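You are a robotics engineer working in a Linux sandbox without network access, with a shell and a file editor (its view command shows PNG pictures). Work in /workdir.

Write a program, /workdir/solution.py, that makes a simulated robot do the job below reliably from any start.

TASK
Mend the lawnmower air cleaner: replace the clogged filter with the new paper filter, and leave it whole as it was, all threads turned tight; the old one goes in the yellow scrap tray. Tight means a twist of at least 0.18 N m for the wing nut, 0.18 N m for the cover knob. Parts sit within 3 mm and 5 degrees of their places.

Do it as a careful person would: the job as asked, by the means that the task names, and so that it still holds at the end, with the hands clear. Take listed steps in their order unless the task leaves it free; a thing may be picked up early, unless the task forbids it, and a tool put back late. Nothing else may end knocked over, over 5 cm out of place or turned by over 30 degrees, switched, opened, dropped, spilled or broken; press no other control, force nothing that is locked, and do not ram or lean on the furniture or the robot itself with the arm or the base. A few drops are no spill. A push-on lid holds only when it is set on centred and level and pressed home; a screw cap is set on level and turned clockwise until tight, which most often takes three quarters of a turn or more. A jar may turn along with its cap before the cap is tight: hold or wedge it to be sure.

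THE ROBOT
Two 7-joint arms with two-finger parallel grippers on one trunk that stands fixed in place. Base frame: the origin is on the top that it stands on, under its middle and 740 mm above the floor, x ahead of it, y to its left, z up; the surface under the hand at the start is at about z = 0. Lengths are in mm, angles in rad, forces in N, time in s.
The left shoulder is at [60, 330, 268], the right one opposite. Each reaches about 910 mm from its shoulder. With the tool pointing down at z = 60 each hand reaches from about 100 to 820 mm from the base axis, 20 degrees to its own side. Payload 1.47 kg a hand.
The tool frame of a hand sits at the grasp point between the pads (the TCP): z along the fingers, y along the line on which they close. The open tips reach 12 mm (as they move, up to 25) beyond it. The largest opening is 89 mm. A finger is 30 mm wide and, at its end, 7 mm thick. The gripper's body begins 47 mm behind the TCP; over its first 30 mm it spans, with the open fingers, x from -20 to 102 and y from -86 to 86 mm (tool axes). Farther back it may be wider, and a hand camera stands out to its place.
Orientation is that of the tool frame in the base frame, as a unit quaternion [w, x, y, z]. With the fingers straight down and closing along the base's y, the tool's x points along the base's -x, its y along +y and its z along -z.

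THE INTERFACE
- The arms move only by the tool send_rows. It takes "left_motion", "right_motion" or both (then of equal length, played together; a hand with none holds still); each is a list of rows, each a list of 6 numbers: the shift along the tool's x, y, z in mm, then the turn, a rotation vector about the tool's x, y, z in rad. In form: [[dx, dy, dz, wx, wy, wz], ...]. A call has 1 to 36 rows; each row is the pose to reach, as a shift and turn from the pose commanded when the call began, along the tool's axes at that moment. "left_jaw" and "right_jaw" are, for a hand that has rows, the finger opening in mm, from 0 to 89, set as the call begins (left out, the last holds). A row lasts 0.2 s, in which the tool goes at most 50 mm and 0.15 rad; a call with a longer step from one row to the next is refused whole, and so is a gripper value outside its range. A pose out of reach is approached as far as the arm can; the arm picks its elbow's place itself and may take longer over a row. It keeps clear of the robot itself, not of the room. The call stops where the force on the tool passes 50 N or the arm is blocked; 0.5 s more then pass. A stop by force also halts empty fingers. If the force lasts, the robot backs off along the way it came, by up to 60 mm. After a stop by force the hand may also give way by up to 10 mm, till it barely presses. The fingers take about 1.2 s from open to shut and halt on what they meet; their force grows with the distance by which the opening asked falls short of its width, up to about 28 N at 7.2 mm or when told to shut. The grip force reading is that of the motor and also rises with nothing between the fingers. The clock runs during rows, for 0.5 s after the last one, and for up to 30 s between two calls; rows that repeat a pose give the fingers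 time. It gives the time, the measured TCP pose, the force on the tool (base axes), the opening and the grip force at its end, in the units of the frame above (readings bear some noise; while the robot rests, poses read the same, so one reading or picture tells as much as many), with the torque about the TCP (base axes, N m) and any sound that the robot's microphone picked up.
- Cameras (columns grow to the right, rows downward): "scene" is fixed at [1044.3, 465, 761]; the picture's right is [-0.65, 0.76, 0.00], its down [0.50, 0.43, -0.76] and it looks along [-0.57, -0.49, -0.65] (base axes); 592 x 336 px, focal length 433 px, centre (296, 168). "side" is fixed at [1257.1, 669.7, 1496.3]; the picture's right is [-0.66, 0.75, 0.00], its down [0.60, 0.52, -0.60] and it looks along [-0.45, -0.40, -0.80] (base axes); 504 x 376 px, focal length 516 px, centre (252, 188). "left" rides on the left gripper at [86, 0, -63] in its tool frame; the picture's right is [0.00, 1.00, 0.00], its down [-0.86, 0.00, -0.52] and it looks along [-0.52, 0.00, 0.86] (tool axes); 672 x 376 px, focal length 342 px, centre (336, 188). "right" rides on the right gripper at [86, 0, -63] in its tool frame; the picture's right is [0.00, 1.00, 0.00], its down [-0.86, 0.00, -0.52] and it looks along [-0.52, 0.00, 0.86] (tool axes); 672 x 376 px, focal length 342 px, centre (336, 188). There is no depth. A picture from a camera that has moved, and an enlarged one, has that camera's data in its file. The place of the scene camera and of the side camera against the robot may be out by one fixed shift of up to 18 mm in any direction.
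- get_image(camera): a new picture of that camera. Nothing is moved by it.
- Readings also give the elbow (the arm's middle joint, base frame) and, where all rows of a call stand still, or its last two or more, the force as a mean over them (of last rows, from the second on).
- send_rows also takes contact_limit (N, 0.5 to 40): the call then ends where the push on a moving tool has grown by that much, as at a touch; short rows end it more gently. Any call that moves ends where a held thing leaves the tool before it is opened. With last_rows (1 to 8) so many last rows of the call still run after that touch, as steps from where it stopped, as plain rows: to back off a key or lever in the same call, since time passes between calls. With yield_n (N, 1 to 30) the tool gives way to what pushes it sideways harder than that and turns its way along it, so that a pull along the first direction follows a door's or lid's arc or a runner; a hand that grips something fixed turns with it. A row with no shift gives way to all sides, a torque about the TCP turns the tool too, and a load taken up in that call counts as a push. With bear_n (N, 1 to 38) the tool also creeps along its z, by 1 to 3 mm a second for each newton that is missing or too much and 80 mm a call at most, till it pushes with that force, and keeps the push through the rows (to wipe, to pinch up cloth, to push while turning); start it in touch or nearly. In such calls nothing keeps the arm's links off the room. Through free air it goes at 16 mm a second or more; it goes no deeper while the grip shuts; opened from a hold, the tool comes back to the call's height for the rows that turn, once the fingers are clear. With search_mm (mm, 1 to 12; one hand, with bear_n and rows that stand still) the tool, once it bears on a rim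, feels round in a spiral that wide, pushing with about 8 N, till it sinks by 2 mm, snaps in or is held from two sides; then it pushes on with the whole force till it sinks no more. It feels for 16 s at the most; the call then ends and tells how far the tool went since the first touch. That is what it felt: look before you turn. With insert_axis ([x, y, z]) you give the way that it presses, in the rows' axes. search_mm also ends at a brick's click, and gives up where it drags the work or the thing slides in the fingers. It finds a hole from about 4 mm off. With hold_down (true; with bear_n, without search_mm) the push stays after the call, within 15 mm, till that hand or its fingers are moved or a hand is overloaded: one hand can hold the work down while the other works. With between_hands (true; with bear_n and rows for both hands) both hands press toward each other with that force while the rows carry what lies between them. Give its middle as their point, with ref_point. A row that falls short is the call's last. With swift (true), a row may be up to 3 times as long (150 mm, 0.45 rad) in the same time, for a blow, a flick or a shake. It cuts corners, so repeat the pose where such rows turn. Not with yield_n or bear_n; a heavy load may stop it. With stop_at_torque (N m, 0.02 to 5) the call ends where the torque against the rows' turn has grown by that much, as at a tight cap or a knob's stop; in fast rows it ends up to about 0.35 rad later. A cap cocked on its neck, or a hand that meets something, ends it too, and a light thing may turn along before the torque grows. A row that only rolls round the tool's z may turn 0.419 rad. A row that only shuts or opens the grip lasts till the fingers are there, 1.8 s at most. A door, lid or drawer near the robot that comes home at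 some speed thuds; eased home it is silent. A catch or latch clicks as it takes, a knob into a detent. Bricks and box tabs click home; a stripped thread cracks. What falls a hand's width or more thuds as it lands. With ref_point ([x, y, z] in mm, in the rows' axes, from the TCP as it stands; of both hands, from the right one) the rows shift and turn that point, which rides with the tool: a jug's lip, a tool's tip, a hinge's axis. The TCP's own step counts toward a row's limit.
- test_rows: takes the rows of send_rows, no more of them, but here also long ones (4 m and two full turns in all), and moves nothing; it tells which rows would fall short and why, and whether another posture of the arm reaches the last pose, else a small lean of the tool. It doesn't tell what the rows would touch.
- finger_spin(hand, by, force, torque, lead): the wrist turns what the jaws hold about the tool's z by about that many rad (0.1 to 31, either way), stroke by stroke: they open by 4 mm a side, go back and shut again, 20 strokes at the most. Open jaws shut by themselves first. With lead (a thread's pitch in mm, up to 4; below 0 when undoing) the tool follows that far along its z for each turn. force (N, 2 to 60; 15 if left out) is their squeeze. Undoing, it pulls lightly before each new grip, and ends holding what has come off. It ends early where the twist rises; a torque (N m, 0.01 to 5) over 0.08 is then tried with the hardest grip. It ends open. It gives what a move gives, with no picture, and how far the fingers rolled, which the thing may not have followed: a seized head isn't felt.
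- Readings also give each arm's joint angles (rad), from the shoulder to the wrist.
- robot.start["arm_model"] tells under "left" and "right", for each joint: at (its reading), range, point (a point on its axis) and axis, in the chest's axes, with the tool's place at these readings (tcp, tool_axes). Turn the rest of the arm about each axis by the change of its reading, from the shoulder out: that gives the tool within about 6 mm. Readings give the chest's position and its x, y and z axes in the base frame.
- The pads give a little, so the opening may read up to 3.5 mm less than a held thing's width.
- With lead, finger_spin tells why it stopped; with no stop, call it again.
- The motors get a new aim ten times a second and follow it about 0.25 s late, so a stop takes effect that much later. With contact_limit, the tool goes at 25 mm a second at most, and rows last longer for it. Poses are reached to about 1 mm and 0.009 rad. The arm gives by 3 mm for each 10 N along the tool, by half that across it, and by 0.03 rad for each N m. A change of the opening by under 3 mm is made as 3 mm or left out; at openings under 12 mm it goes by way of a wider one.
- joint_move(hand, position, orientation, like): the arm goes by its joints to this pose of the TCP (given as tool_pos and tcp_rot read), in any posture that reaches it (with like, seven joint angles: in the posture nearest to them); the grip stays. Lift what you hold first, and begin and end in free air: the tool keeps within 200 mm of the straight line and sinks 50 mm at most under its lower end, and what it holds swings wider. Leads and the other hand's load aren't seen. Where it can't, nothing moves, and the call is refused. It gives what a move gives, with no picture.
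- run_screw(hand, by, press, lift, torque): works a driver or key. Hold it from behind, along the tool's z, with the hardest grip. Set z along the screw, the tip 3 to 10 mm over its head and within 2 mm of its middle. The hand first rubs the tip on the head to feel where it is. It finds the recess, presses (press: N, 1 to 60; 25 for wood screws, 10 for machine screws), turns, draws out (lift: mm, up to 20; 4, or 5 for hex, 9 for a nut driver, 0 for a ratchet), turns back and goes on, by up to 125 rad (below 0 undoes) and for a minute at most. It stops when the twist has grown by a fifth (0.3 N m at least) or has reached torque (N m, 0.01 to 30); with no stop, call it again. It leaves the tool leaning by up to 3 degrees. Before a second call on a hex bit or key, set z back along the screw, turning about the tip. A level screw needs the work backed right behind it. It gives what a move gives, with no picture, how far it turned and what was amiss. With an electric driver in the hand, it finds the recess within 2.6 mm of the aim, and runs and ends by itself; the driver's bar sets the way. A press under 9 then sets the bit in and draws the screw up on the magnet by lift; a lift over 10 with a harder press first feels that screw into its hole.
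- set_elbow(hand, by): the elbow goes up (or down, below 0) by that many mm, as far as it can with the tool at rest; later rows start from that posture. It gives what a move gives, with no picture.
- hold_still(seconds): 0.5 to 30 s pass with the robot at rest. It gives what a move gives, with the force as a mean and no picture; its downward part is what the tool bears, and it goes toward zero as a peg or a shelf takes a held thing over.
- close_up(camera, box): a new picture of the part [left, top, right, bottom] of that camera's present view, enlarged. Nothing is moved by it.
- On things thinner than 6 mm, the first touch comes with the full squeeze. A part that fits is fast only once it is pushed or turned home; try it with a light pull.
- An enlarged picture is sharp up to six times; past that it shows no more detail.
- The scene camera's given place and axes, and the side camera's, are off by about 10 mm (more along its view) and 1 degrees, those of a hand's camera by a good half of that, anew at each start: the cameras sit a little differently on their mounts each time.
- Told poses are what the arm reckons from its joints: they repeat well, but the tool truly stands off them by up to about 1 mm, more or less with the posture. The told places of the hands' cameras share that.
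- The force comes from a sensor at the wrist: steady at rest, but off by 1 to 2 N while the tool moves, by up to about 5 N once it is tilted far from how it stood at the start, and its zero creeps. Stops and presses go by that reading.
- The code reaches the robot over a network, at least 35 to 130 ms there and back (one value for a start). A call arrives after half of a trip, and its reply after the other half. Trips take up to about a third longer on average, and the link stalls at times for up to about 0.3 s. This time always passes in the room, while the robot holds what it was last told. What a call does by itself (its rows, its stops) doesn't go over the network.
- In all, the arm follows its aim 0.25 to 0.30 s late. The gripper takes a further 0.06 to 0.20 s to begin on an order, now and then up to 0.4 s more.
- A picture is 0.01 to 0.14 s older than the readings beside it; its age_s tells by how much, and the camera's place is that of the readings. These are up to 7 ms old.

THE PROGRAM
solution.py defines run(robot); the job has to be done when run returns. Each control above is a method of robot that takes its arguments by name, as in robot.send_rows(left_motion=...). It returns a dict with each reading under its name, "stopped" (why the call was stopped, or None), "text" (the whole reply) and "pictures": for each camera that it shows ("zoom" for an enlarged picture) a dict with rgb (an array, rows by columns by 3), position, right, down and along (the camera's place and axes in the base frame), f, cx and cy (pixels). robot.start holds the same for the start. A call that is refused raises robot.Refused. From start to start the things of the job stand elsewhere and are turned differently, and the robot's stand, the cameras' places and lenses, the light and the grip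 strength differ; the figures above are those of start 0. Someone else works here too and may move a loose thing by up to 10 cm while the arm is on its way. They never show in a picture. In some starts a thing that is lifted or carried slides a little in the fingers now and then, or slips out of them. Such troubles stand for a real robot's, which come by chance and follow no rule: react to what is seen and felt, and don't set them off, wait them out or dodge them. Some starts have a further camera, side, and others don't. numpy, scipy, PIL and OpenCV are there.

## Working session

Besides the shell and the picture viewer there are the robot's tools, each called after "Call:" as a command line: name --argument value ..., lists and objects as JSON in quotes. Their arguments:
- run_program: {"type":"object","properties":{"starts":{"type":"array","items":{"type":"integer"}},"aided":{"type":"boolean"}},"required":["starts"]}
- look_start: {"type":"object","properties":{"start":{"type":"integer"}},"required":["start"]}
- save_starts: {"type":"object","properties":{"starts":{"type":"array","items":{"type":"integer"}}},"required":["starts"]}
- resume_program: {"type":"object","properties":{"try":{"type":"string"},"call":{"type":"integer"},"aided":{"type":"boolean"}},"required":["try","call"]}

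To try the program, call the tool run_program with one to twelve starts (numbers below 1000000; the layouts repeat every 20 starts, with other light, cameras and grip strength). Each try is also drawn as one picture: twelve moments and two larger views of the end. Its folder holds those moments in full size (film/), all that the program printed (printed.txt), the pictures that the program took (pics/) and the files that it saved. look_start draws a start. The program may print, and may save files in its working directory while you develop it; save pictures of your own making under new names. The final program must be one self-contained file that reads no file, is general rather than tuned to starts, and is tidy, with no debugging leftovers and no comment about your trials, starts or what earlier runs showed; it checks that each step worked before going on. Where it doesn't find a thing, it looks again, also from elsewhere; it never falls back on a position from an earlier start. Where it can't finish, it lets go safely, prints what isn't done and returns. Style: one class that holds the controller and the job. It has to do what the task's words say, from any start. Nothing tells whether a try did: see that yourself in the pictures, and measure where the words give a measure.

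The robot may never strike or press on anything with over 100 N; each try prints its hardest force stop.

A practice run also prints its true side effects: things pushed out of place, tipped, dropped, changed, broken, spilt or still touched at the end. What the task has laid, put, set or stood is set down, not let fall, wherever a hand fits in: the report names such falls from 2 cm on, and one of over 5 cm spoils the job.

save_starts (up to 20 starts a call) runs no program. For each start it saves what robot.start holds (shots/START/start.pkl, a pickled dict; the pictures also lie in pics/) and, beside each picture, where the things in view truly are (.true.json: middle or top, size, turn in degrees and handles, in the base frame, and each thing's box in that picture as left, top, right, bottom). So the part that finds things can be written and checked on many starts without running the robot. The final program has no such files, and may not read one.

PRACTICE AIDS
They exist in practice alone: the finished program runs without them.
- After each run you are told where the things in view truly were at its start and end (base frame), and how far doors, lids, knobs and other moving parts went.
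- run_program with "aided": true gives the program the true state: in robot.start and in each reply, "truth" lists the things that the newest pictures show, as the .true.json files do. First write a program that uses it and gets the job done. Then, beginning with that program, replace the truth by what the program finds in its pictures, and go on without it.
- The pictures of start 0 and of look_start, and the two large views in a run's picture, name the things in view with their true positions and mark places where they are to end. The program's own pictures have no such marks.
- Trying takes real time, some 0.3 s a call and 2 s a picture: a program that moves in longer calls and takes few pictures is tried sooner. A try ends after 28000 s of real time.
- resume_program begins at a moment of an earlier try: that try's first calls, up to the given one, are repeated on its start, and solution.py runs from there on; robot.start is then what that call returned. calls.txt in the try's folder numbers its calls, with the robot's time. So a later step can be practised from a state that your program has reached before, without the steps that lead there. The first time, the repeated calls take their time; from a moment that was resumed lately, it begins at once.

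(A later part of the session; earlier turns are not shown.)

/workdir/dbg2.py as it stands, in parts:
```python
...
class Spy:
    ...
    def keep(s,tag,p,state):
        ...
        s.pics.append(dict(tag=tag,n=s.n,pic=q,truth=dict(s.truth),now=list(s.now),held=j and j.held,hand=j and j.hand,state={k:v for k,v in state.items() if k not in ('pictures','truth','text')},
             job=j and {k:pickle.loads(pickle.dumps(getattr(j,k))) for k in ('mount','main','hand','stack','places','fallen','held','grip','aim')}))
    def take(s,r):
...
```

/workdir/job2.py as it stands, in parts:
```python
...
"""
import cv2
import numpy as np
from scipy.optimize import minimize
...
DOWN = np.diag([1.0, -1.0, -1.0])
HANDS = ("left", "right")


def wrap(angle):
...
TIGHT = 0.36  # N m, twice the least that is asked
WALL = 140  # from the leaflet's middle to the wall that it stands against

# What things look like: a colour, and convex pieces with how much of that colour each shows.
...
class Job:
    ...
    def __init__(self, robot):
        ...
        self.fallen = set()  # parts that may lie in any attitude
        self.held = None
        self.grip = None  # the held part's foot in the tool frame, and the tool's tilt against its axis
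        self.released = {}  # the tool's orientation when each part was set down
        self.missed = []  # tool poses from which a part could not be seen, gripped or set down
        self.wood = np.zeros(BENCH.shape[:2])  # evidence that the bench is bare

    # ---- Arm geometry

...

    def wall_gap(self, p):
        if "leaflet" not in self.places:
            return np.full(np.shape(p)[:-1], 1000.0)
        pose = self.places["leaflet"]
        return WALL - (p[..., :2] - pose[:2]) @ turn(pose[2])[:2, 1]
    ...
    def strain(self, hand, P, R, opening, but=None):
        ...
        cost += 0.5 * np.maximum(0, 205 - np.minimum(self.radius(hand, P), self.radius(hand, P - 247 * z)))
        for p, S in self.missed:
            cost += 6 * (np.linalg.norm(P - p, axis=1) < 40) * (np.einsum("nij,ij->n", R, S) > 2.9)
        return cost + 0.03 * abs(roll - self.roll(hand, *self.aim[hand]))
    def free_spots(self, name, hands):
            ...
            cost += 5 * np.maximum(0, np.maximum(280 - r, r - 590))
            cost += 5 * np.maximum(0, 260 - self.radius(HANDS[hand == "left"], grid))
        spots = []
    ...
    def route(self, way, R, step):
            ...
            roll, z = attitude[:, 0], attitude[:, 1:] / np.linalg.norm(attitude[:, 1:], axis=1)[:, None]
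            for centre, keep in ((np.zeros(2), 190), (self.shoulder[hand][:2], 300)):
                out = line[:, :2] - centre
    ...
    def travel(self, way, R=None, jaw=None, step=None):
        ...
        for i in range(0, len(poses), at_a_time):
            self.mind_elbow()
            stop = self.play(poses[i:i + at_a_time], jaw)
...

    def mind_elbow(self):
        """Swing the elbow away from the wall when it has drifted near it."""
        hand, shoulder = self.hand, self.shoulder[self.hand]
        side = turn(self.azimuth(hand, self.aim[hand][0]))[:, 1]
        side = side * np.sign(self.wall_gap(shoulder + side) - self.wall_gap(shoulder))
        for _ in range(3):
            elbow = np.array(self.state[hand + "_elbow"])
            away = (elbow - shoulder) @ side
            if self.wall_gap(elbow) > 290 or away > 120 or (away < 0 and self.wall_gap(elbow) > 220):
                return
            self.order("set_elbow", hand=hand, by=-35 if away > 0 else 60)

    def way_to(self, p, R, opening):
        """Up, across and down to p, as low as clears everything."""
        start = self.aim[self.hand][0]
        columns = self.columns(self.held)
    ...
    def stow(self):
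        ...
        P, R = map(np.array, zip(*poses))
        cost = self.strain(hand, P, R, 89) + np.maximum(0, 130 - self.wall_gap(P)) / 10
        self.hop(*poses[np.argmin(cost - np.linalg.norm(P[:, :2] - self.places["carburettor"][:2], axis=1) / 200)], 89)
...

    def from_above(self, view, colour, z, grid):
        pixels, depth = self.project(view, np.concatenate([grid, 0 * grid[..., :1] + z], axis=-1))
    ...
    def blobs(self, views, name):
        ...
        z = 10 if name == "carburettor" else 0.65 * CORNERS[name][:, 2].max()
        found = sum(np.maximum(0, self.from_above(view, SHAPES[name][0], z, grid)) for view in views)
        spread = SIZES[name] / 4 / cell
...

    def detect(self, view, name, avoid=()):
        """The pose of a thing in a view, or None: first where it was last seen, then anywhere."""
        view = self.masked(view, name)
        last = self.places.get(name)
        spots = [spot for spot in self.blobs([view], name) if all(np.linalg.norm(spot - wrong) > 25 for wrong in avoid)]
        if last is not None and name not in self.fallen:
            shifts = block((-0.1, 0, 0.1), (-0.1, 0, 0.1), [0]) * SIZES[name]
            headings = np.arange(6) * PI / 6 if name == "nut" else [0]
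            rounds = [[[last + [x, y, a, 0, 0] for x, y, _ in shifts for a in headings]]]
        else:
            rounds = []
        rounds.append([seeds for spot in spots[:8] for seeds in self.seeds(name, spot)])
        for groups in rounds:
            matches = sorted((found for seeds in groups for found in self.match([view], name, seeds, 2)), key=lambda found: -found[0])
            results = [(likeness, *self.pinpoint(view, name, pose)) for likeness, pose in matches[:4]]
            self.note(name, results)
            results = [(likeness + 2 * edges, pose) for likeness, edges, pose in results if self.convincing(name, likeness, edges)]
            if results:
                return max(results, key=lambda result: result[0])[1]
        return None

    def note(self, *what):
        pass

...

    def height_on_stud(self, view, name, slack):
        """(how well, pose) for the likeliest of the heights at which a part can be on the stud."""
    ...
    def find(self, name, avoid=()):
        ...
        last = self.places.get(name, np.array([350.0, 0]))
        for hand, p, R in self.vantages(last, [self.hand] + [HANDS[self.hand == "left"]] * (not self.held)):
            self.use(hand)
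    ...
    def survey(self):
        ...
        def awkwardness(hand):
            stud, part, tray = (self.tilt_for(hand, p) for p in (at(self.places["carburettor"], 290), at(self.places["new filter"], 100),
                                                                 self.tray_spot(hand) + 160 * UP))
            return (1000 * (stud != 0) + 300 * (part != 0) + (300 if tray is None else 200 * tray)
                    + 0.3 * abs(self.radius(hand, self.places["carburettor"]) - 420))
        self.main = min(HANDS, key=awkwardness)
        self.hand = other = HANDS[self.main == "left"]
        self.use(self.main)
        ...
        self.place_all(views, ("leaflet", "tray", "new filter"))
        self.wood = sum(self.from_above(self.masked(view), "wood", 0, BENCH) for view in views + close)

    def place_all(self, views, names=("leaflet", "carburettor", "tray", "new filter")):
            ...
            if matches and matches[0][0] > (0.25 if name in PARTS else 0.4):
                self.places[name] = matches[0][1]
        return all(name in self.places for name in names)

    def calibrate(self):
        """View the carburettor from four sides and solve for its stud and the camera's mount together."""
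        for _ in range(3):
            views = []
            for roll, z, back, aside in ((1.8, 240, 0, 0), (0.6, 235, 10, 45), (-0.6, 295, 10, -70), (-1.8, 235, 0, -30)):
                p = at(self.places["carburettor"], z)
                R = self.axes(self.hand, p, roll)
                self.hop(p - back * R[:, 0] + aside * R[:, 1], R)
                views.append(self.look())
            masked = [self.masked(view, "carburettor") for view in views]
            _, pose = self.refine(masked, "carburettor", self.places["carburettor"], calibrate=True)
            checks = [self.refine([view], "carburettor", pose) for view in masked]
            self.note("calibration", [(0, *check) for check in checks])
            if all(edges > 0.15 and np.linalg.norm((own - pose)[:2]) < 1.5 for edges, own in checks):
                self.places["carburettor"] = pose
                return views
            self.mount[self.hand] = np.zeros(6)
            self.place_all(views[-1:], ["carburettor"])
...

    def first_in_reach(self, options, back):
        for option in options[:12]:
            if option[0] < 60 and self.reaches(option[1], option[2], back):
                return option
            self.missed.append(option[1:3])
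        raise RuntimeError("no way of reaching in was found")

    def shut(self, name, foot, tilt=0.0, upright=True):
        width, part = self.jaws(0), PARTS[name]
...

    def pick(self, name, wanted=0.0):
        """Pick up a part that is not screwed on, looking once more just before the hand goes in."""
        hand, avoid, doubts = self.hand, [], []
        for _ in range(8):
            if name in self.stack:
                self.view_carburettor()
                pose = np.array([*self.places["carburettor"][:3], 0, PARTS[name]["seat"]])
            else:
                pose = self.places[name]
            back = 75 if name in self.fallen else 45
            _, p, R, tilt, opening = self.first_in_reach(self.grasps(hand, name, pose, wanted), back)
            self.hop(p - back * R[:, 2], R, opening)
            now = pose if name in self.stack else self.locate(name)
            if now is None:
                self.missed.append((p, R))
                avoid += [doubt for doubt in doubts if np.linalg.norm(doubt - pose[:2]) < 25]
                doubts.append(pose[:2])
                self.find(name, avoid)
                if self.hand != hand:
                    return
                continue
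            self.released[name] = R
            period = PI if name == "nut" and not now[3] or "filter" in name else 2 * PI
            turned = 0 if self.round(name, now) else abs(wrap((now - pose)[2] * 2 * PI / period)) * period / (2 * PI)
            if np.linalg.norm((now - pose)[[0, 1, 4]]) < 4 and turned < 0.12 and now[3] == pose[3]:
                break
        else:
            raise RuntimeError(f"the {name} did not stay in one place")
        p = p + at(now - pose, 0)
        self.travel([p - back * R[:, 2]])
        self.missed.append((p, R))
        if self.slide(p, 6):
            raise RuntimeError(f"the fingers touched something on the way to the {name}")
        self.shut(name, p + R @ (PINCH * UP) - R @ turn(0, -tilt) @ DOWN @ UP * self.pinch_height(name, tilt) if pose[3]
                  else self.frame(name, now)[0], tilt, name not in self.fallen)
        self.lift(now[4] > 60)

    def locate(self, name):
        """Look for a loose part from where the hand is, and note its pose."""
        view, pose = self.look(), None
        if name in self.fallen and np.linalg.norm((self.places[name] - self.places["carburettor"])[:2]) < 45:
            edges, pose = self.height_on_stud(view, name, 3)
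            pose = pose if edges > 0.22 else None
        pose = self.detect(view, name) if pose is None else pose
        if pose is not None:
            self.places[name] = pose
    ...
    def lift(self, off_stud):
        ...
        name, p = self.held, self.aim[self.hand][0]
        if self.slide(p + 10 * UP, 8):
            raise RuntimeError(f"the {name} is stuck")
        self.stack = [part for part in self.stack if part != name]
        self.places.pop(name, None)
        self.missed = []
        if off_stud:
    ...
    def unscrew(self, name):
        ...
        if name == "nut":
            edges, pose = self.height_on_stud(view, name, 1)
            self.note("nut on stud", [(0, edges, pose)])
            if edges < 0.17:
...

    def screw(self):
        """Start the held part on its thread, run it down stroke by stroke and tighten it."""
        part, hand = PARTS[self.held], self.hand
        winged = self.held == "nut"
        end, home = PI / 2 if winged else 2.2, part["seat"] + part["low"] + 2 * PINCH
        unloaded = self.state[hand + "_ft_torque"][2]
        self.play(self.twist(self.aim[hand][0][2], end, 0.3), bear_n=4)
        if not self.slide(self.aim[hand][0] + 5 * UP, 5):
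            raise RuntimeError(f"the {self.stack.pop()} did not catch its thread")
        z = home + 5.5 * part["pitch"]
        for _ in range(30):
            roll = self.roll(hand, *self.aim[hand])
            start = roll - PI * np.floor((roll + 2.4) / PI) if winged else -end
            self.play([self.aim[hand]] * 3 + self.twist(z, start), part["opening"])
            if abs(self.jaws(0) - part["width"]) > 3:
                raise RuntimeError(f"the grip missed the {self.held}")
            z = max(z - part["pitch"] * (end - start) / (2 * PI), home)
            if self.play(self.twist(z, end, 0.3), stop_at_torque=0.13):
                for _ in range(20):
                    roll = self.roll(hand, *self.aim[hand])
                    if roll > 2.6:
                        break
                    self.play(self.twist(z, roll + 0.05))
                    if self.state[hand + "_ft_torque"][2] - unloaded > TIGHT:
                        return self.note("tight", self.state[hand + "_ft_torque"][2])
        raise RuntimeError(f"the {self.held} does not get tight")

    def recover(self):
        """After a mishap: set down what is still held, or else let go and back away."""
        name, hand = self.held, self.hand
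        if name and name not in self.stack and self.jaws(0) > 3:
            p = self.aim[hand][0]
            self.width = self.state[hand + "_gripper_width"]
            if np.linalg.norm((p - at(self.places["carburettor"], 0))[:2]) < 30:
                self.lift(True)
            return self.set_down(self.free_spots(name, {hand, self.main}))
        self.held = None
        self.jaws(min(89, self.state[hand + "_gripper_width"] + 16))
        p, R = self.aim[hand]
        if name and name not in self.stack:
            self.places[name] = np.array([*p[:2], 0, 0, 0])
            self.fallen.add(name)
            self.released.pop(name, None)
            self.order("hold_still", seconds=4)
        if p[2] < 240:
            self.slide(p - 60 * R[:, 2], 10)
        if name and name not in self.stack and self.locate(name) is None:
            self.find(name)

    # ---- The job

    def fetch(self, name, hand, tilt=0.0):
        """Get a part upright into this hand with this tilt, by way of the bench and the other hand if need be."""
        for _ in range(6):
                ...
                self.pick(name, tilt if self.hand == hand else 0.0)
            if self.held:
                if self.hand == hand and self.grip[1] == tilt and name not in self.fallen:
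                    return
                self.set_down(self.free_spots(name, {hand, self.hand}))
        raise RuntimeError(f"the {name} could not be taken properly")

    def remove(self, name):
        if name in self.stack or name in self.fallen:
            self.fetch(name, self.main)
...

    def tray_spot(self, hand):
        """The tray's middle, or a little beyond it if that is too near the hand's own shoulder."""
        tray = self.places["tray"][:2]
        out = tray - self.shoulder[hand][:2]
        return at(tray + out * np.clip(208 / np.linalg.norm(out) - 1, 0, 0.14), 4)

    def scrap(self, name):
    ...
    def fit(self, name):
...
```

```bash
cd /workdir && cat > o_scores.py <<'EOF'
import re,glob,collections,numpy as np,sys
T=collections.defaultdict(list);F=collections.defaultdict(list)
for f in glob.glob(f'/workdir/runs/{sys.argv[1]}*/trace.txt'):
    for l in open(f):
        m=re.match(r'\s+NOTE (knob|nut|cover|old filter|new filter|tray|carburettor) (-?\d.*)',l)
        if m:
            for i,(a,b,x,y) in enumerate(re.findall(r'(-?[\d.]+) ([\d.]+) d\[\s*(-?[\d.]+)\s+(-?[\d.]+)\s*\]',m.group(2))):
                e=np.hypot(float(x),float(y))
                if float(b)>0 and (e>15 or i==0): (T if e<15 else F)[m.group(1)].append((float(a),float(b)))
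for k in T:
    t=np.array(T[k]); print(k,len(t),'true min',t.min(0),'lowest',sorted(set(T[k]),key=lambda r:r[0]+2*r[1])[:3],'false top',sorted(set(F[k]),key=lambda r:-r[0]-2*r[1])[:5])
EOF
python3 o_scores.py '02[23]'; for r in runs/02[23]*/trace.txt; do awk '/STEP|TROUBLE/{n=0} /fit\/screw\/jaws/{n++} /NOTE tight/{printf "%d ", n}' $r; done; echo; ./tr.sh 023_start101 180 196 200 | sed -e 's/elb \[[^]]*\]//'; ./tr.sh 023_start103 141 160 250 | sed -e 's/elb \[[^]]*\]//'
```

```text
carburettor 153 true min [0.22 0.2 ] lowest [(0.37, 0.2), (0.3, 0.25), (0.29, 0.26)] false top [(0.26, 0.1), (0.22, 0.11), (0.25, 0.09), (0.25, 0.08), (0.14, 0.13)]
knob 22 true min [0.31 0.22] lowest [(0.31, 0.25), (0.35, 0.3), (0.39, 0.31)] false top []
cover 21 true min [0.53 0.23] lowest [(0.71, 0.28), (0.75, 0.27), (0.53, 0.38)] false top [(0.24, 0.21), (0.29, 0.17), (0.33, 0.14), (0.29, 0.16), (0.28, 0.16)]
nut 47 true min [0.13 0.28] lowest [(0.13, 0.31), (0.39, 0.28), (0.4, 0.3)] false top [(0.15, 0.24), (0.15, 0.23), (0.11, 0.14), (0.18, 0.08), (0.15, 0.04)]
tray 12 true min [0.38 0.35] lowest [(0.38, 0.4), (0.41, 0.44), (0.58, 0.36)] false top [(0.41, 0.5), (0.26, 0.32), (0.36, 0.21)]
old filter 18 true min [0.39 0.3 ] lowest [(0.4, 0.33), (0.39, 0.36), (0.49, 0.33)] false top []
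new filter 21 true min [0.31 0.23] lowest [(0.31, 0.26), (0.36, 0.26), (0.49, 0.27)] false top [(0.23, 0.12), (0.13, 0.09), (0.13, 0.08), (0.12, 0.08), (0.06, 0.11)]
11 8 11 8 11 8 11 11 11 11 8 11 8 11 11 11 11 11 8 11 8 11 11 8 11 8 
180 422.4 l fit/screw/jaws [357.1 60.6 160.9] lean 0.0 q7 1.515  F [-0.8, 0.1, 0.4] Tz 0.01 w 15.6 nut in-hand [-0. 0. 20.] tilt 0 yaw -144.0 
181 425.4 l fit/screw [356.7 60.2 160.4] lean 0.0 q7 -1.6  F [-2.8, -1.7, 1.1] Tz 0.03 w 15.6 nut in-hand [-0. -0. 19.] tilt 0 yaw 35.0 
182 429.0 l fit/screw [356.7 60.7 160.9] lean 0.0 q7 1.515  F [0.0, -0.6, 0.2] Tz -0.01 w 45.6 nut in-hand [-0. 1. 20.] tilt 0 yaw 35.0 
183 430.6 l fit/screw/jaws [356.8 60.6 160.9] lean 0.0 q7 1.513  F [0.2, -0.6, 0.3] Tz 0.01 w 15.6 nut in-hand [-0. 1. 20.] tilt 0 yaw 35.0 
184 433.8 l fit/screw [356.4 60.3 160.2] lean 0.0 q7 -1.6  F [-2.8, -1.9, 1.1] Tz 0.02 w 15.6 nut in-hand [-0. -1. 20.] tilt 0 yaw -146.0 
185 437.6 l fit/screw [357.1 61. 159.3] lean 0.0 q7 1.513  F [-0.2, -0.2, 0.4] Tz 0.0 w 46.4 nut in-hand [-1. 1. 19.] tilt 0 yaw -146.0 
186 439.2 l fit/screw/jaws [357.2 61. 159.2] lean 0.0 q7 1.511  F [0.1, -0.8, 0.2] Tz 0.01 w 15.6 nut in-hand [-1. 0. 19.] tilt 0 yaw -146.0 
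187 442.4 l fit/screw [356.4 60.4 158.9] lean 0.01 q7 -1.609  F [-0.8, -3.5, 0.3] Tz 0.03 w 15.6 nut in-hand [-0. -1. 20.] tilt 0 yaw 32.0 
188 446.0 l fit/screw [357.1 61.1 159. ] lean 0.0 q7 1.522  F [-0.1, -0.6, 0.1] Tz 0.0 w 46.4 nut in-hand [-1. 1. 20.] tilt 0 yaw 32.0 
189 447.6 l fit/screw/jaws [357.1 61. 158.9] lean 0.0 q7 1.522  F [0.1, -0.8, 0.3] Tz 0.01 w 15.2 nut in-hand [-1. 1. 20.] tilt 0 yaw 32.0 
190 450.8 l fit/screw [356.8 60.6 158.4] lean 0.0 q7 -1.595  F [-2.8, -1.8, 0.7] Tz 0.02 w 15.2 nut in-hand [ 0. -1. 19.] tilt 0 yaw -151.0 
191 454.4 l fit/screw [356.8 60.5 158.5] lean 0.0 q7 1.52  F [-0.3, -0.3, 0.3] Tz -0.01 w 46.0 nut in-hand [-0. 0. 19.] tilt 0 yaw -151.0 
192 455.8 l fit/screw/jaws [356.8 60.6 158.4] lean 0.0 q7 1.518  F [0.1, -1.0, 0.2] Tz -0.03 w 15.2 nut in-hand [-0. 1. 19.] tilt 0 yaw -151.0 
193 459.4 l fit/screw [356.7 60.5 157.8] lean 0.0 q7 -1.592  F [-0.4, 0.2, 0.6] Tz 0.01 w 15.2 nut in-hand [ 0. -1. 20.] tilt 0 yaw 29.0 
194 463.0 l fit/screw [356.6 61. 157.9] lean 0.0 q7 1.517  F [-0.3, -0.5, 0.0] Tz -0.01 w 46.0 nut in-hand [-0. 1. 20.] tilt 0 yaw 29.0 
195 464.6 l fit/screw/jaws [356.9 61. 157.8] lean 0.0 q7 1.515  F [1.2, -1.6, 0.1] Tz 0.01 w 15.2 nut in-hand [-1. 1. 20.] tilt 0 yaw 29.0 
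196 467.5 l fit/screw [356.5 60.2 157.1] lean 0.0 q7 -1.599  F [-2.5, -1.6, 1.1] Tz 0.01 w 15.2 nut in-hand [-0. -1. 20.] tilt 0 yaw -151.0 
141 337.1 r put_on_stud/view_carburettor/hop [424.2 -81.5 245.8] lean 0.01 q7 0.377  F [0.2, 0.1, 0.8] Tz 0.0 w 16.8 new filter in-hand [-81. 36. 220.] tilt 0 yaw -93.0 row 18 (right hand): the held thing left the tool; the comma
TROUBLE the new filter slipped out of the fingers
142 337.9 r recover/recover/jaws [424.2 -81.5 245.8] lean 0.01 q7 0.377  F [-0.1, 0.0, 0.5] Tz 0.02 w 0.0 new filter in-hand [-81. 36. 220.] tilt 0 yaw -93.0 
143 339.4 r recover/recover/jaws [424.2 -81.5 245.7] lean 0.01 q7 0.377  F [0.1, 0.1, 0.4] Tz 0.01 w 15.9 None 
144 343.9 hold_still r recover/recover [424.2 -81.5 245.7] lean 0.01 q7 0.377  F [0.2, 0.0, 0.4] Tz 0.01 w 15.9 None 
145 get_image recover/recover/locate/look taken
 NOTE new filter 0.49 0.27 d[ 0.6 -0.8] h-0/-93.0 tip0.0 z0 | 0.49 0.27 d[ 0.9 -0.7] h-0/-93.0 tip0.0 z0 | 0.23 0.12 d[-25.6 -8.9] h27/-93.0 tip1.6 z0 | 0.23 0.12 d[-25.6 -8.9] h205/-93.0 tip1.6 z0
146 test_rows fetch/pick/first_in_reach/reaches every row is in reach
147 349.0 r fetch/pick/hop [ 348.5 -128.8 127.7] lean 0.0 q7 1.691  F [-0.3, 0.3, 0.2] Tz 0.01 w 78.4 None 
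148 get_image fetch/pick/locate/look taken
 NOTE new filter 0.73 0.30 d[0.4 0. ] h-0/-93.0 tip0.0 z0 | 0.73 0.29 d[ 0.4 -0. ] h-0/-93.0 tip0.0 z0 | 0.25 0.09 d[ 1.3 -1.5] h99/-93.0 tip1.6 z0 | 0.24 0.08 d[ 1. -1.7] h275/-93.0 tip1.6 z0
149 350.4 r fit/fetch/pick/travel [ 348.5 -128.1 128. ] lean 0.0 q7 1.693  F [0.0, 0.4, 0.3] Tz 0.01 w 78.4 None 
150 354.0 r fit/fetch/pick/slide [ 348.5 -127.4 53.5] lean 0.0 q7 1.742  F [0.0, 0.1, 0.1] Tz 0.02 w 78.4 None 
151 356.2 r fetch/pick/shut/jaws [ 348.6 -127.6 53.7] lean 0.0 q7 1.742  F [0.0, 0.1, 0.6] Tz 0.02 w 56.0 None 
152 357.2 r fetch/pick/lift/slide [ 348.4 -128.2 62.9] lean 0.0 q7 1.735  F [0.0, -0.2, -0.1] Tz 0.02 w 56.0 new filter in-hand [-0. -1. 27.] tilt 0 yaw -93.0 
153 359.6 r fetch/set_down/hop [ 440.4 -170. 73.7] lean 0.0 q7 1.817  F [0.2, 0.0, -0.3] Tz 0.01 w 56.0 new filter in-hand [-0. -1. 28.] tilt 0 yaw -108.0 
154 361.4 r fit/fetch/set_down/slide [ 439.5 -169.8 53.4] lean 0.0 q7 1.765  F [0.2, -0.4, 1.0] Tz 0.01 w 56.0 new filter in-hand [ 0. -1. 27.] tilt 0 yaw -109.0 row 6 (right hand): the force on the tool changed by as much as was
155 362.6 r fit/fetch/set_down/jaws [ 440.7 -169.7 53.3] lean 0.0 q7 1.763  F [0.3, -0.1, 0.2] Tz 0.02 w 78.0 new filter in-hand [ 0. -0. 27.] tilt 0 yaw -109.0 
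156 364.2 r fit/fetch/set_down/travel [ 439.9 -169.7 128.6] lean 0.0 q7 1.869  F [0.2, 0.0, 0.1] Tz 0.01 w 78.0 None 
157 get_image fetch/set_down/locate/look taken
 NOTE new filter 0.71 0.31 d[-0.3 -0.2] h165/-109.0 tip0.0 z0 | 0.71 0.31 d[-0.3 -0.2] h165/-109.0 tip0.0 z0
158 test_rows fetch/pick/first_in_reach/reaches every row is in reach
159 365.6 r fetch/pick/hop [ 440.8 -170.1 98.4] lean 0.0 q7 1.881  F [0.2, 0.0, 0.2] Tz 0.02 w 78.0 None 
160 get_image fetch/pick/locate/look taken
 NOTE new filter 0.76 0.30 d[-0.5 -0.6] h165/-109.0 tip0.0 z0 | 0.75 0.30 d[-0.5 -0.6] h165/-109.0 tip0.0 z0
```

```bash
cd /workdir && grep -E "NOTE tray" runs/02[23]*/trace.txt | grep -v " 0.00 d" | cut -c1-220; ./tr.sh 023_start111 124 135 200| sed -e 's/elb \[[^]]*\]//'
```

```text
runs/022_start0/trace.txt:   NOTE tray 0.41 0.44 d[-0.9 -0.8] h180/180.0 tip0.0 z0 | 0.41 0.44 d[-0.9 -0.8] h180/180.0 tip0.0 z0
runs/022_start9/trace.txt:   NOTE tray 0.62 0.39 d[3.8 0.5] h90/-90.0 tip0.0 z0 | 0.62 0.39 d[3.8 0.5] h90/-90.0 tip0.0 z0
runs/023_start101/trace.txt:   NOTE tray 0.63 0.41 d[4.8 1.1] h90/-90.0 tip0.0 z0 | 0.63 0.41 d[4.8 1.1] h90/-90.0 tip0.0 z0
runs/023_start103/trace.txt:   NOTE tray 0.56 0.44 d[-0.7 -0.9] h90/-90.0 tip0.0 z0 | 0.56 0.43 d[-0.7 -0.9] h90/-90.0 tip0.0 z0
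runs/023_start104/trace.txt:   NOTE tray 0.62 0.39 d[5.6 0. ] h90/-90.0 tip0.0 z0 | 0.61 0.39 d[5.6 0. ] h90/-90.0 tip0.0 z0
runs/023_start105/trace.txt:   NOTE tray 0.41 0.50 d[0.4 0.4] h0/180.0 tip0.0 z0 | 0.27 0.28 d[  0.5 -11.3] h0/180.0 tip0.0 z0
runs/023_start106/trace.txt:   NOTE tray 0.38 0.40 d[-0.1  2. ] h180/180.0 tip0.0 z0 | 0.26 0.32 d[ -0.2 -24. ] h180/180.0 tip0.0 z0
runs/023_start107/trace.txt:   NOTE tray 0.64 0.35 d[ 4.8 -0.4] h90/-90.0 tip0.0 z0 | 0.64 0.35 d[ 4.8 -0.4] h90/-90.0 tip0.0 z0
runs/023_start110/trace.txt:   NOTE tray 0.62 0.38 d[4.2 0.8] h90/-90.0 tip0.0 z0 | 0.62 0.38 d[4.2 0.8] h90/-90.0 tip0.0 z0
runs/023_start111/trace.txt:   NOTE tray 0.61 0.39 d[4.  0.3] h90/-90.0 tip0.0 z0 | 0.36 0.21 d[ 4.  16.9] h90/-90.0 tip0.0 z0
runs/023_start112/trace.txt:   NOTE tray 0.63 0.50 d[ 1.  -0.8] h45/-135.0 tip0.0 z0 | 0.41 0.50 d[13.  11.3] h45/-135.0 tip0.0 z0
runs/023_start113/trace.txt:   NOTE tray 0.58 0.36 d[4.5 0.1] h90/-90.0 tip0.0 z0 | 0.58 0.35 d[4.5 0.1] h90/-90.0 tip0.0 z0
124 315.1 l fetch/pick/shut/jaws [152.8 -97.5 135.5] lean 0.0 q7 0.089  F [-0.1, -0.2, 0.1] Tz -0.02 w 56.0 None 
125 316.2 l fetch/pick/lift/slide [152.6 -97.2 145.5] lean 0.0 q7 0.075  F [0.0, 0.1, -0.9] Tz -0.01 w 56.0 old filter in-hand [-1. 0. 32.] tilt 0 yaw -104.0 
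126 318.7 l fetch/pick/lift/travel [153.6 -96.8 241.7] lean 0.0 q7 -0.009  F [-0.4, 0.0, -0.8] Tz -0.01 w 56.0 old filter in-hand [-1. 0. 32.] tilt 0 yaw -104.0 
127 323.9 l scrap/hop [259.7 219.9 143.3] lean 0.01 q7 -0.117  F [-0.2, -0.1, -0.7] Tz -0.01 w 56.0 old filter in-hand [-1. -1. 31.] tilt 0 yaw -60.0 
128 get_image scrap/look taken
 NOTE tray 0.61 0.39 d[4. 0.3] h90/-90.0 tip0.0 z0 | 0.36 0.21 d[ 4. 16.9] h90/-90.0 tip0.0 z0
129 326.2 l scrap/set_down/hop [262.1 220. 81.4] lean 0.0 q7 0.086  F [-0.1, 0.0, -0.2] Tz -0.01 w 56.0 old filter in-hand [-1. 0. 31.] tilt 0 yaw -46.0 
130 328.1 l scrap/set_down/slide [261.9 219.5 61.5] lean 0.0 q7 0.086  F [-0.4, 0.0, 0.4] Tz 0.0 w 56.0 old filter in-hand [-1. -0. 32.] tilt 0 yaw -46.0 row 6 (left hand): the for
131 329.3 l scrap/set_down/jaws [262. 219.5 61.5] lean 0.0 q7 0.087  F [-0.3, -0.2, -0.2] Tz 0.0 w 74.0 old filter in-hand [-1. -0. 32.] tilt 0 yaw -46.0 
132 331.0 l scrap/set_down/travel [262. 220. 136.] lean 0.0 q7 0.089  F [-0.2, 0.0, -0.3] Tz -0.02 w 74.0 None 
133 get_image scrap/set_down/locate/look taken
 NOTE old filter 0.47 0.39 d[1. 0.1] h-105/-46.0 tip0.0 z4 | 0.47 0.39 d[1.1 0.1] h-105/-46.0 tip0.0 z4
STEP fit ('new filter',)
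134 test_rows fetch/pick/first_in_reach/reaches every row is in reach
135 335.7 l fetch/pick/hop [ 287.2 -305.9 100.5] lean 0.01 q7 0.37  F [-0.3, 0.0, -0.1] Tz -0.01 w 78.0 None 
```

```bash
cd /workdir && cp job2.py job2_a.py && cat > ed.py <<'EOF'
import re
class Ed:
    def __init__(s,f='job2.py'): s.f=f; s.t=open(f).read()
    def rep(s,a,b):
        assert s.t.count(a)==1,(s.t.count(a),a); s.t=s.t.replace(a,b)
    def meth(s,name,body):
        m=re.search(r'    def '+name+r'\(.*?(?=\n\n    def |\n\n    # ----|\n\n\ndef )',s.t,re.S); assert m,name
        s.t=s.t[:m.start()]+body.strip('\n')+s.t[m.end():]
    def save(s): open(s.f,'w').write(s.t)
EOF
cat > p1.py <<'EOF'
from ed import Ed
e=Ed()
e.rep("WALL = 140  # from the leaflet's middle to the wall that it stands against\n","")
e.rep('''HANDS = ("left", "right")\n''','''HANDS = ("left", "right")\nOTHER = {"left": "right", "right": "left"}\n''')
e.rep('''        self.wood = np.zeros(BENCH.shape[:2])  # evidence that the bench is bare\n''','''        self.wood = np.zeros(BENCH.shape[:2])  # evidence that the bench is bare
        self.wall = np.zeros(2), 1000.0  # its normal and its distance from the origin\n''')
e.meth('wall_gap','''
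    def wall_gap(self, p):
        return self.wall[1] - p[..., :2] @ self.wall[0]
''')
e.rep('''        for p, S in self.missed:
            cost += 6 *''','''        cost += 0.3 * np.maximum(0, 230 - self.radius(OTHER[hand], P - 247 * z))
        cost += 0.3 * np.maximum(0, 160 - self.radius(OTHER[hand], P + 86 * R[..., 0] - 63 * z))
        for p, S in self.missed:
            cost += 3 *''')
e.rep('''self.radius(HANDS[hand == "left"], grid))''','''self.radius(OTHER[hand], grid))''')
e.rep('''((np.zeros(2), 190), (self.shoulder[hand][:2], 300))''','''((np.zeros(2), 190), (self.shoulder[OTHER[hand]][:2], 290), (self.shoulder[hand][:2], 300))''')
e.meth('mind_elbow','''
    def mind_elbow(self):
        """Swing the elbow away from the wall when it has drifted near it."""
        hand, shoulder = self.hand, self.shoulder[self.hand]
        p, R = self.aim[hand]
        side = turn(self.azimuth(hand, p))[:, 1]
        side = side * np.sign(self.wall_gap(shoulder + side) - self.wall_gap(shoulder))
        wrist = p - 247 * R[:, 2] - shoulder
        for _ in range(3):
            elbow = np.array(self.state[hand + "_elbow"])
            away, bend = (elbow - shoulder) @ side, np.linalg.norm(np.cross(elbow - shoulder, wrist)) / np.linalg.norm(wrist)
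            if self.wall_gap(elbow) > (220 if away < 0 else 280) or away > min(120, 0.7 * bend):
                return
            self.order("set_elbow", hand=hand, by=-30 if away > 0 else 60)
''')
e.rep("np.maximum(0, 130 - self.wall_gap(P)) / 10","np.maximum(0, 190 - self.wall_gap(P)) / 10")
e.meth('detect','''
    def detect(self, view, name, avoid=()):
        """The pose of a thing in a view, or None: first where it was last seen, then anywhere."""
        if name in self.fallen:
            likeness, pose = self.on_stud(view, name)
            if likeness > 0.28:
                return pose
        view = self.masked(view, name)
        spots = [spot for spot in self.blobs([view], name) if all(np.linalg.norm(spot - wrong) > 25 for wrong in avoid)]
        rounds = [[seeds for spot in spots[:8] for seeds in self.seeds(name, spot)]]
        if name in self.places and name not in self.fallen:
            shifts = block((-0.1, 0, 0.1), (-0.1, 0, 0.1), [0]) * SIZES[name]
            headings = np.arange(6) * PI / 6 if name == "nut" else [0]
            rounds.insert(0, [[self.places[name] + [x, y, a, 0, 0] for x, y, _ in shifts for a in headings]])
        for groups in rounds:
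            matches = sorted((found for seeds in groups for found in self.match([view], name, seeds, 2)), key=lambda found: -found[0])
            results = [(likeness, *self.pinpoint(view, name, pose)) for likeness, pose in matches[:4]]
            self.note(name, results)
            results = [(likeness + 2 * edges, pose) for likeness, edges, pose in results if self.convincing(name, likeness, edges)]
            if results:
                return max(results, key=lambda result: result[0])[1]
        return None
''')
e.meth('height_on_stud','''
    def on_stud(self, view, name):
        """(likeness, pose) for the likeliest of the heights at which a part can be on the stud."""
        view = self.masked(view, name, "carburettor")
        poses = [np.array([*self.places["carburettor"][:2], heading, 0, PARTS[name]["seat"] + height], float)
                 for heading in (np.arange(6) * PI / 6 if name == "nut" else [0]) for height in range(0, 45, 4)]
        return max(((self.likeness(view, SHAPES[name][0], self.pieces(name, pose)), pose) for pose in poses), key=lambda found: found[0])
''')
e.rep('''[self.hand] + [HANDS[self.hand == "left"]] * (not self.held)''','''[self.hand] + [OTHER[self.hand]] * (not self.held)''')
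e.meth('view_carburettor','''
    def look_at_stud(self, z, roll, aside):
        """Take a picture from height z beside the stud, on whichever side has more room."""
        hand, p = self.hand, at(self.places["carburettor"], z)
        R = self.axes(hand, p, roll)
        P = p - 12 * R[:, 0] + np.outer((aside, -aside), R[:, 1])
        self.hop(P[np.argmin(self.strain(hand, P, np.array([R, R]), 89) + abs(self.radius(hand, P) - 420) / 100)], R)
        return self.look()

    def view_carburettor(self, roll=0.0):
        """Look at the carburettor from close by, past whatever is held, and note where its stud is."""
        hand = self.hand
        height, aside = (self.grip[0][2], PARTS[self.held]["radius"] + 35) if self.held else (35, 0)
        for trial in range(5):
            self.use(hand)
            view = self.look_at_stud(STUD_TOP + 25 + height, 1.0 - np.sign(roll) if trial % 2 else roll, aside)
            last, pose = self.places["carburettor"], self.detect(view, "carburettor")
            if pose is None:
                if trial % 2:
                    self.find("carburettor")
                continue
            moved = np.linalg.norm((pose - last)[:2])
            self.places["carburettor"] = pose if moved > 1.2 else np.append(0.7 * last[:2] + 0.3 * pose[:2], pose[2:])
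            if moved < 15:
                return view
        raise RuntimeError("the carburettor could not be located")
''')
e.rep('''            return (1000 * (stud != 0) + 300''','''            crowded = self.radius(OTHER[hand], self.places["carburettor"]) < 265
            return (1000 * (stud != 0) + 700 * crowded + 300''')
e.rep('''self.hand = other = HANDS[self.main == "left"]''','''self.hand = other = OTHER[self.main]''')
e.rep('''                self.places[name] = matches[0][1]
        return all(name in self.places for name in names)
''','''                self.places[name] = matches[0][1]
                if name == "leaflet":
                    self.place_wall([self.masked(view) for view in views])
        return all(name in self.places for name in names)

    def place_wall(self, views):
        """The wall is behind the leaflet, on the straight line at which the bench ends."""
        pose, lines = self.places["leaflet"], []
        along, behind = np.meshgrid(np.arange(-800, 800, 10.0), np.arange(110, 210, 2.0))
        clear = [cv2.erode(view["seen"], np.ones((19, 19))) for view in views]
        for R in map(turn, pose[2] + np.arange(-0.26, 0.26, 0.01)):
            grid, darkening = pose[:2] + np.stack([along, behind], axis=-1) @ R[:2, :2].T, 0
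            for view, seen in zip(views, clear):
                light = np.log(self.from_above(view, view["rgb"], 0, grid)[..., 1] + 4)
                valid = cv2.erode(self.from_above(view, seen, 0, grid), np.ones((9, 3)))[2:-2]
                darkening = darkening + (np.clip(light[:-4] - light[4:] - 0.15, 0, 0.5) * valid).sum(axis=1)
            lines.append((darkening.max(), R[:2, 1], pose[:2] @ R[:2, 1] + behind[2 + darkening.argmax(), 0]))
        self.wall = max(lines, key=lambda line: line[0])[1:]
        self.note("wall", self.wall)
''')
e.meth('from_above','''
    def from_above(self, view, image, z, grid):
        """What an image of the view shows at the points of a grid at height z."""
        pixels, depth = self.project(view, np.concatenate([grid, 0 * grid[..., :1] + z], axis=-1))
        pixels[depth < 20] = -9
        return cv2.remap(image, pixels.astype(np.float32), None, cv2.INTER_LINEAR)
''')
e.rep("self.from_above(view, SHAPES[name][0], z, grid)",'self.from_above(view, view["maps"][SHAPES[name][0]], z, grid)')
e.rep('''self.from_above(self.masked(view), "wood", 0, BENCH)''','''self.from_above(view, self.masked(view)["maps"]["wood"], 0, BENCH)''')
e.rep('''            views = []
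            for roll, z, back, aside in ((1.8, 240, 0, 0), (0.6, 235, 10, 45), (-0.6, 295, 10, -70), (-1.8, 235, 0, -30)):
                p = at(self.places["carburettor"], z)
                R = self.axes(self.hand, p, roll)
                self.hop(p - back * R[:, 0] + aside * R[:, 1], R)
                views.append(self.look())
''','''            views = [self.look_at_stud(*place) for place in ((240, 1.8, 0), (235, 0.6, 45), (295, -0.6, 70), (235, -1.8, 30))]
''')
e.meth('first_in_reach','''
    def first_in_reach(self, options, back):
        for option in options[:12]:
            if option[0] < 60 and self.reaches(option[1], option[2], back):
                return option
            self.missed += [option[1:3]] * 2
        raise RuntimeError("no way of reaching in was found")
''')
e.meth('pick','''
    def pick(self, name, wanted=0.0):
        """Pick up a part that is not screwed on, looking once more just before the hand goes in."""
        hand, avoid, doubts = self.hand, [], []
        for _ in range(8):
            if name in self.stack:
                self.view_carburettor()
                stud = self.places["carburettor"]
                pose = np.array([*stud[:2], self.azimuth(hand, stud), 0, PARTS[name]["seat"]])
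            else:
                pose = self.places[name]
            back = 75 if name in self.fallen else 45
            _, p, R, tilt, opening = self.first_in_reach(self.grasps(hand, name, pose, wanted), back)
            self.hop(p - back * R[:, 2], R, opening)
            now = pose if name in self.stack else self.locate(name)
            if now is None:
                self.missed.append((p, R))
                avoid += [doubt for doubt in doubts if np.linalg.norm(doubt - pose[:2]) < 25]
                doubts.append(pose[:2])
                self.find(name, avoid)
                if self.hand != hand:
                    return
                continue
            self.released[name] = R
            period = PI if name == "nut" and not now[3] or "filter" in name else 2 * PI
            turned = 0 if self.round(name, now) else abs(wrap((now - pose)[2] * 2 * PI / period)) * period / (2 * PI)
            if np.linalg.norm((now - pose)[[0, 1, 4]]) < 4.5 and turned < 0.12 and now[3] == pose[3]:
                break
        else:
            raise RuntimeError(f"the {name} did not stay in one place")
        p = p + at(now - pose, 0)
        self.travel([p - back * R[:, 2]])
        self.missed.append((p, R))
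        self.sought = name
        if self.slide(p, 6):
            raise RuntimeError(f"the fingers touched something on the way to the {name}")
        foot = self.frame(name, now)[0]
        if pose[3]:
            foot = p + R @ (PINCH * UP - turn(0, -tilt) @ DOWN @ UP * self.pinch_height(name, tilt))
        self.shut(name, foot, tilt, name not in self.fallen and not (tilt and name == "nut"))
        self.lift(now[4] > 60)
''')
e.meth('locate','''
    def locate(self, name):
        """Look for a loose part from where the hand is, and note its pose."""
        pose = self.detect(self.look(), name)
        if pose is not None:
            self.places[name] = pose
        return pose
''')
e.rep('''        if self.slide(p + 10 * UP, 8):
            raise''','''        if self.slide(p + 10 * UP, 8):
            if off_stud and name not in self.stack:
                self.stack.append(name)
                self.places.pop(name, None)
            raise''')
e.rep('''        self.missed = []
        if off_stud:''','''        self.missed, self.sought = [], None
        if off_stud:''')
e.rep('''        self.held = None
        self.grip = None''','''        self.sought = None  # the loose part that the hand last went for in vain
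        self.held = None
        self.width = 0.0  # the opening at which it is held
        self.grip = None''')
e.rep('''            edges, pose = self.height_on_stud(view, name, 1)
''','''            view = self.masked(view, name, "carburettor")
            edges, pose = max((self.refine([view], name, np.array([*stud[:2], heading, 0, part["seat"]]), 1)
                               for heading in np.arange(12) * PI / 12), key=lambda result: result[0])
''')
e.meth('screw','''
    def screw(self):
        """Start the held part on its thread, run it down stroke by stroke and tighten it."""
        part, hand = PARTS[self.held], self.hand
        winged = self.held == "nut"
        end, home = PI / 2 if winged else 2.2, part["seat"] + part["low"] + 2 * PINCH
        unloaded = self.state[hand + "_ft_torque"][2]
        self.play(self.twist(self.aim[hand][0][2], end, 0.3), bear_n=4)
        p, R = self.aim[hand]
        self.play([(p + 7 * UP, R)] * 2)
        rise = self.tool(hand)[0][2] - p[2]
        self.note("rise", (rise, self.state[hand + "_wrist_force"]))
        if rise > 2.8:
            raise RuntimeError(f"the {self.stack.pop()} did not catch its thread")
        self.jaws(part["opening"])
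        self.aim[hand] = at(p, self.tool(hand)[0][2]), R
        z = home + 5.5 * part["pitch"]
        for _ in range(30):
            roll = self.roll(hand, *self.aim[hand])
            start = roll - PI * np.floor((roll + 2.4) / PI) if winged else -end
            self.play([self.aim[hand]] * 3 + self.twist(z, start), part["opening"])
            if abs(self.jaws(0) - part["width"]) > 3:
                raise RuntimeError(f"the grip missed the {self.held}")
            z = max(z - part["pitch"] * (end - start) / (2 * PI), home)
            if not self.play(self.twist(z, end, 0.3), stop_at_torque=0.13):
                continue
            if z > home + 1.5 * part["pitch"]:
                raise RuntimeError(f"the {self.held} binds before it is down")
            while self.roll(hand, *self.aim[hand]) < 2.6:
                if self.play(self.twist(z, self.roll(hand, *self.aim[hand]) + 0.05)):
                    break
                if self.state[hand + "_ft_torque"][2] - unloaded > TIGHT:
                    return self.note("tight", self.state[hand + "_ft_torque"][2])
        raise RuntimeError(f"the {self.held} does not get tight")
''')
e.meth('recover','''
    def recover(self):
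        """After a mishap: set down what is still held, or else let go, back away and look for the part."""
        name, hand = self.held, self.hand
        if name and name not in self.stack and self.jaws(0) > 3:
            self.width = self.state[hand + "_gripper_width"]
            if np.linalg.norm(self.aim[hand][0][:2] - self.places["carburettor"][:2]) < 30:
                self.lift(True)
            return self.set_down(self.free_spots(name, {hand, self.main}))
        p, R = self.aim[hand]
        if name and name not in self.stack:
            self.places[name] = np.array([*p[:2], 0, 0, 0])
            self.fallen.add(name)
            self.released.pop(name, None)
            self.sought = name
            self.order("hold_still", seconds=4)
        self.held = None
        self.jaws(min(89, self.state[hand + "_gripper_width"] + 16))
        if p[2] < 215:
            self.play([(p - back * R[:, 2], R) for back in range(10, 70, 10)], contact_limit=10)
        name, self.sought = self.sought, None
        if name in self.places:
            self.jaws(70)
            if self.locate(name) is None:
                self.find(name)
''')
e.meth('tray_spot','''
    def tray_spot(self, hand):
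        """The tray's middle, or a little beside it if that is too near the hand's own shoulder."""
        tray = self.places["tray"]
        shifts = block(np.arange(-32, 33, 4), (-8, -4, 0, 4, 8), [4]) @ turn(tray[2]).T
        spots = at(tray, 0) + shifts
        return spots[np.argmin(np.linalg.norm(shifts, axis=1) + 5 * np.maximum(0, 208 - self.radius(hand, spots)))]
''')
e.rep('''(self.main, HANDS[self.main == "left"])''','''(self.main, OTHER[self.main])''')
e.rep('''        edges, pose = self.height_on_stud(self.view_carburettor(self.roll(self.hand, *self.aim[self.hand]).clip(-2, 2)), name, 0.7)
        self.note("seat", [(0, edges, pose)])
        if edges < 0.12 or pose[4] > part["seat"]:
            raise RuntimeError(f"the {name} is not seen on its seat")
''','''        if "pitch" not in part:
            likeness, pose = self.on_stud(self.view_carburettor(), name)
            self.note("seat", [(likeness, 0, pose)])
            if likeness < 0.25 or pose[4] > part["seat"] + 4:
                raise RuntimeError(f"the {name} is not seen on its seat")

    def finish(self):
        if self.held:
            self.recover()
        if "carburettor" in self.places:
            self.stow()

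    def let_go(self):
        """Lower what is held until it bears on something, and leave it there."""
        p = self.aim[self.hand][0]
        self.slide(at(p, 20), 3)
        self.jaws(PARTS[self.held]["opening"])
        self.held = None
        self.slide(at(p, max(p[2], STUD_TOP + 60)), 10)
''')
e.rep('''        try:
            if self.held:
                self.recover()
            if "carburettor" in self.places:
                self.stow()
        except (RuntimeError, self.robot.Refused) as error:
            print(f"The hand could not be put away: {error}.")
''','''        try:
            self.attempt(self.finish)
        except RuntimeError:
            print("The hand could not be put away.")
            if self.held:
                with contextlib.suppress(RuntimeError, self.robot.Refused):
                    self.let_go()
''')
e.rep("import cv2\n","import contextlib\n\nimport cv2\n")
e.save()
d=Ed('dbg2.py'); d.rep("'grip','aim')","'grip','aim','wall')"); d.save()
EOF
python3 p1.py && grep -n 'HANDS\[' job2.py; python3 -c "import job2" && cat job2.py dbg2.py > solution.py
```

```text
(no output)
```

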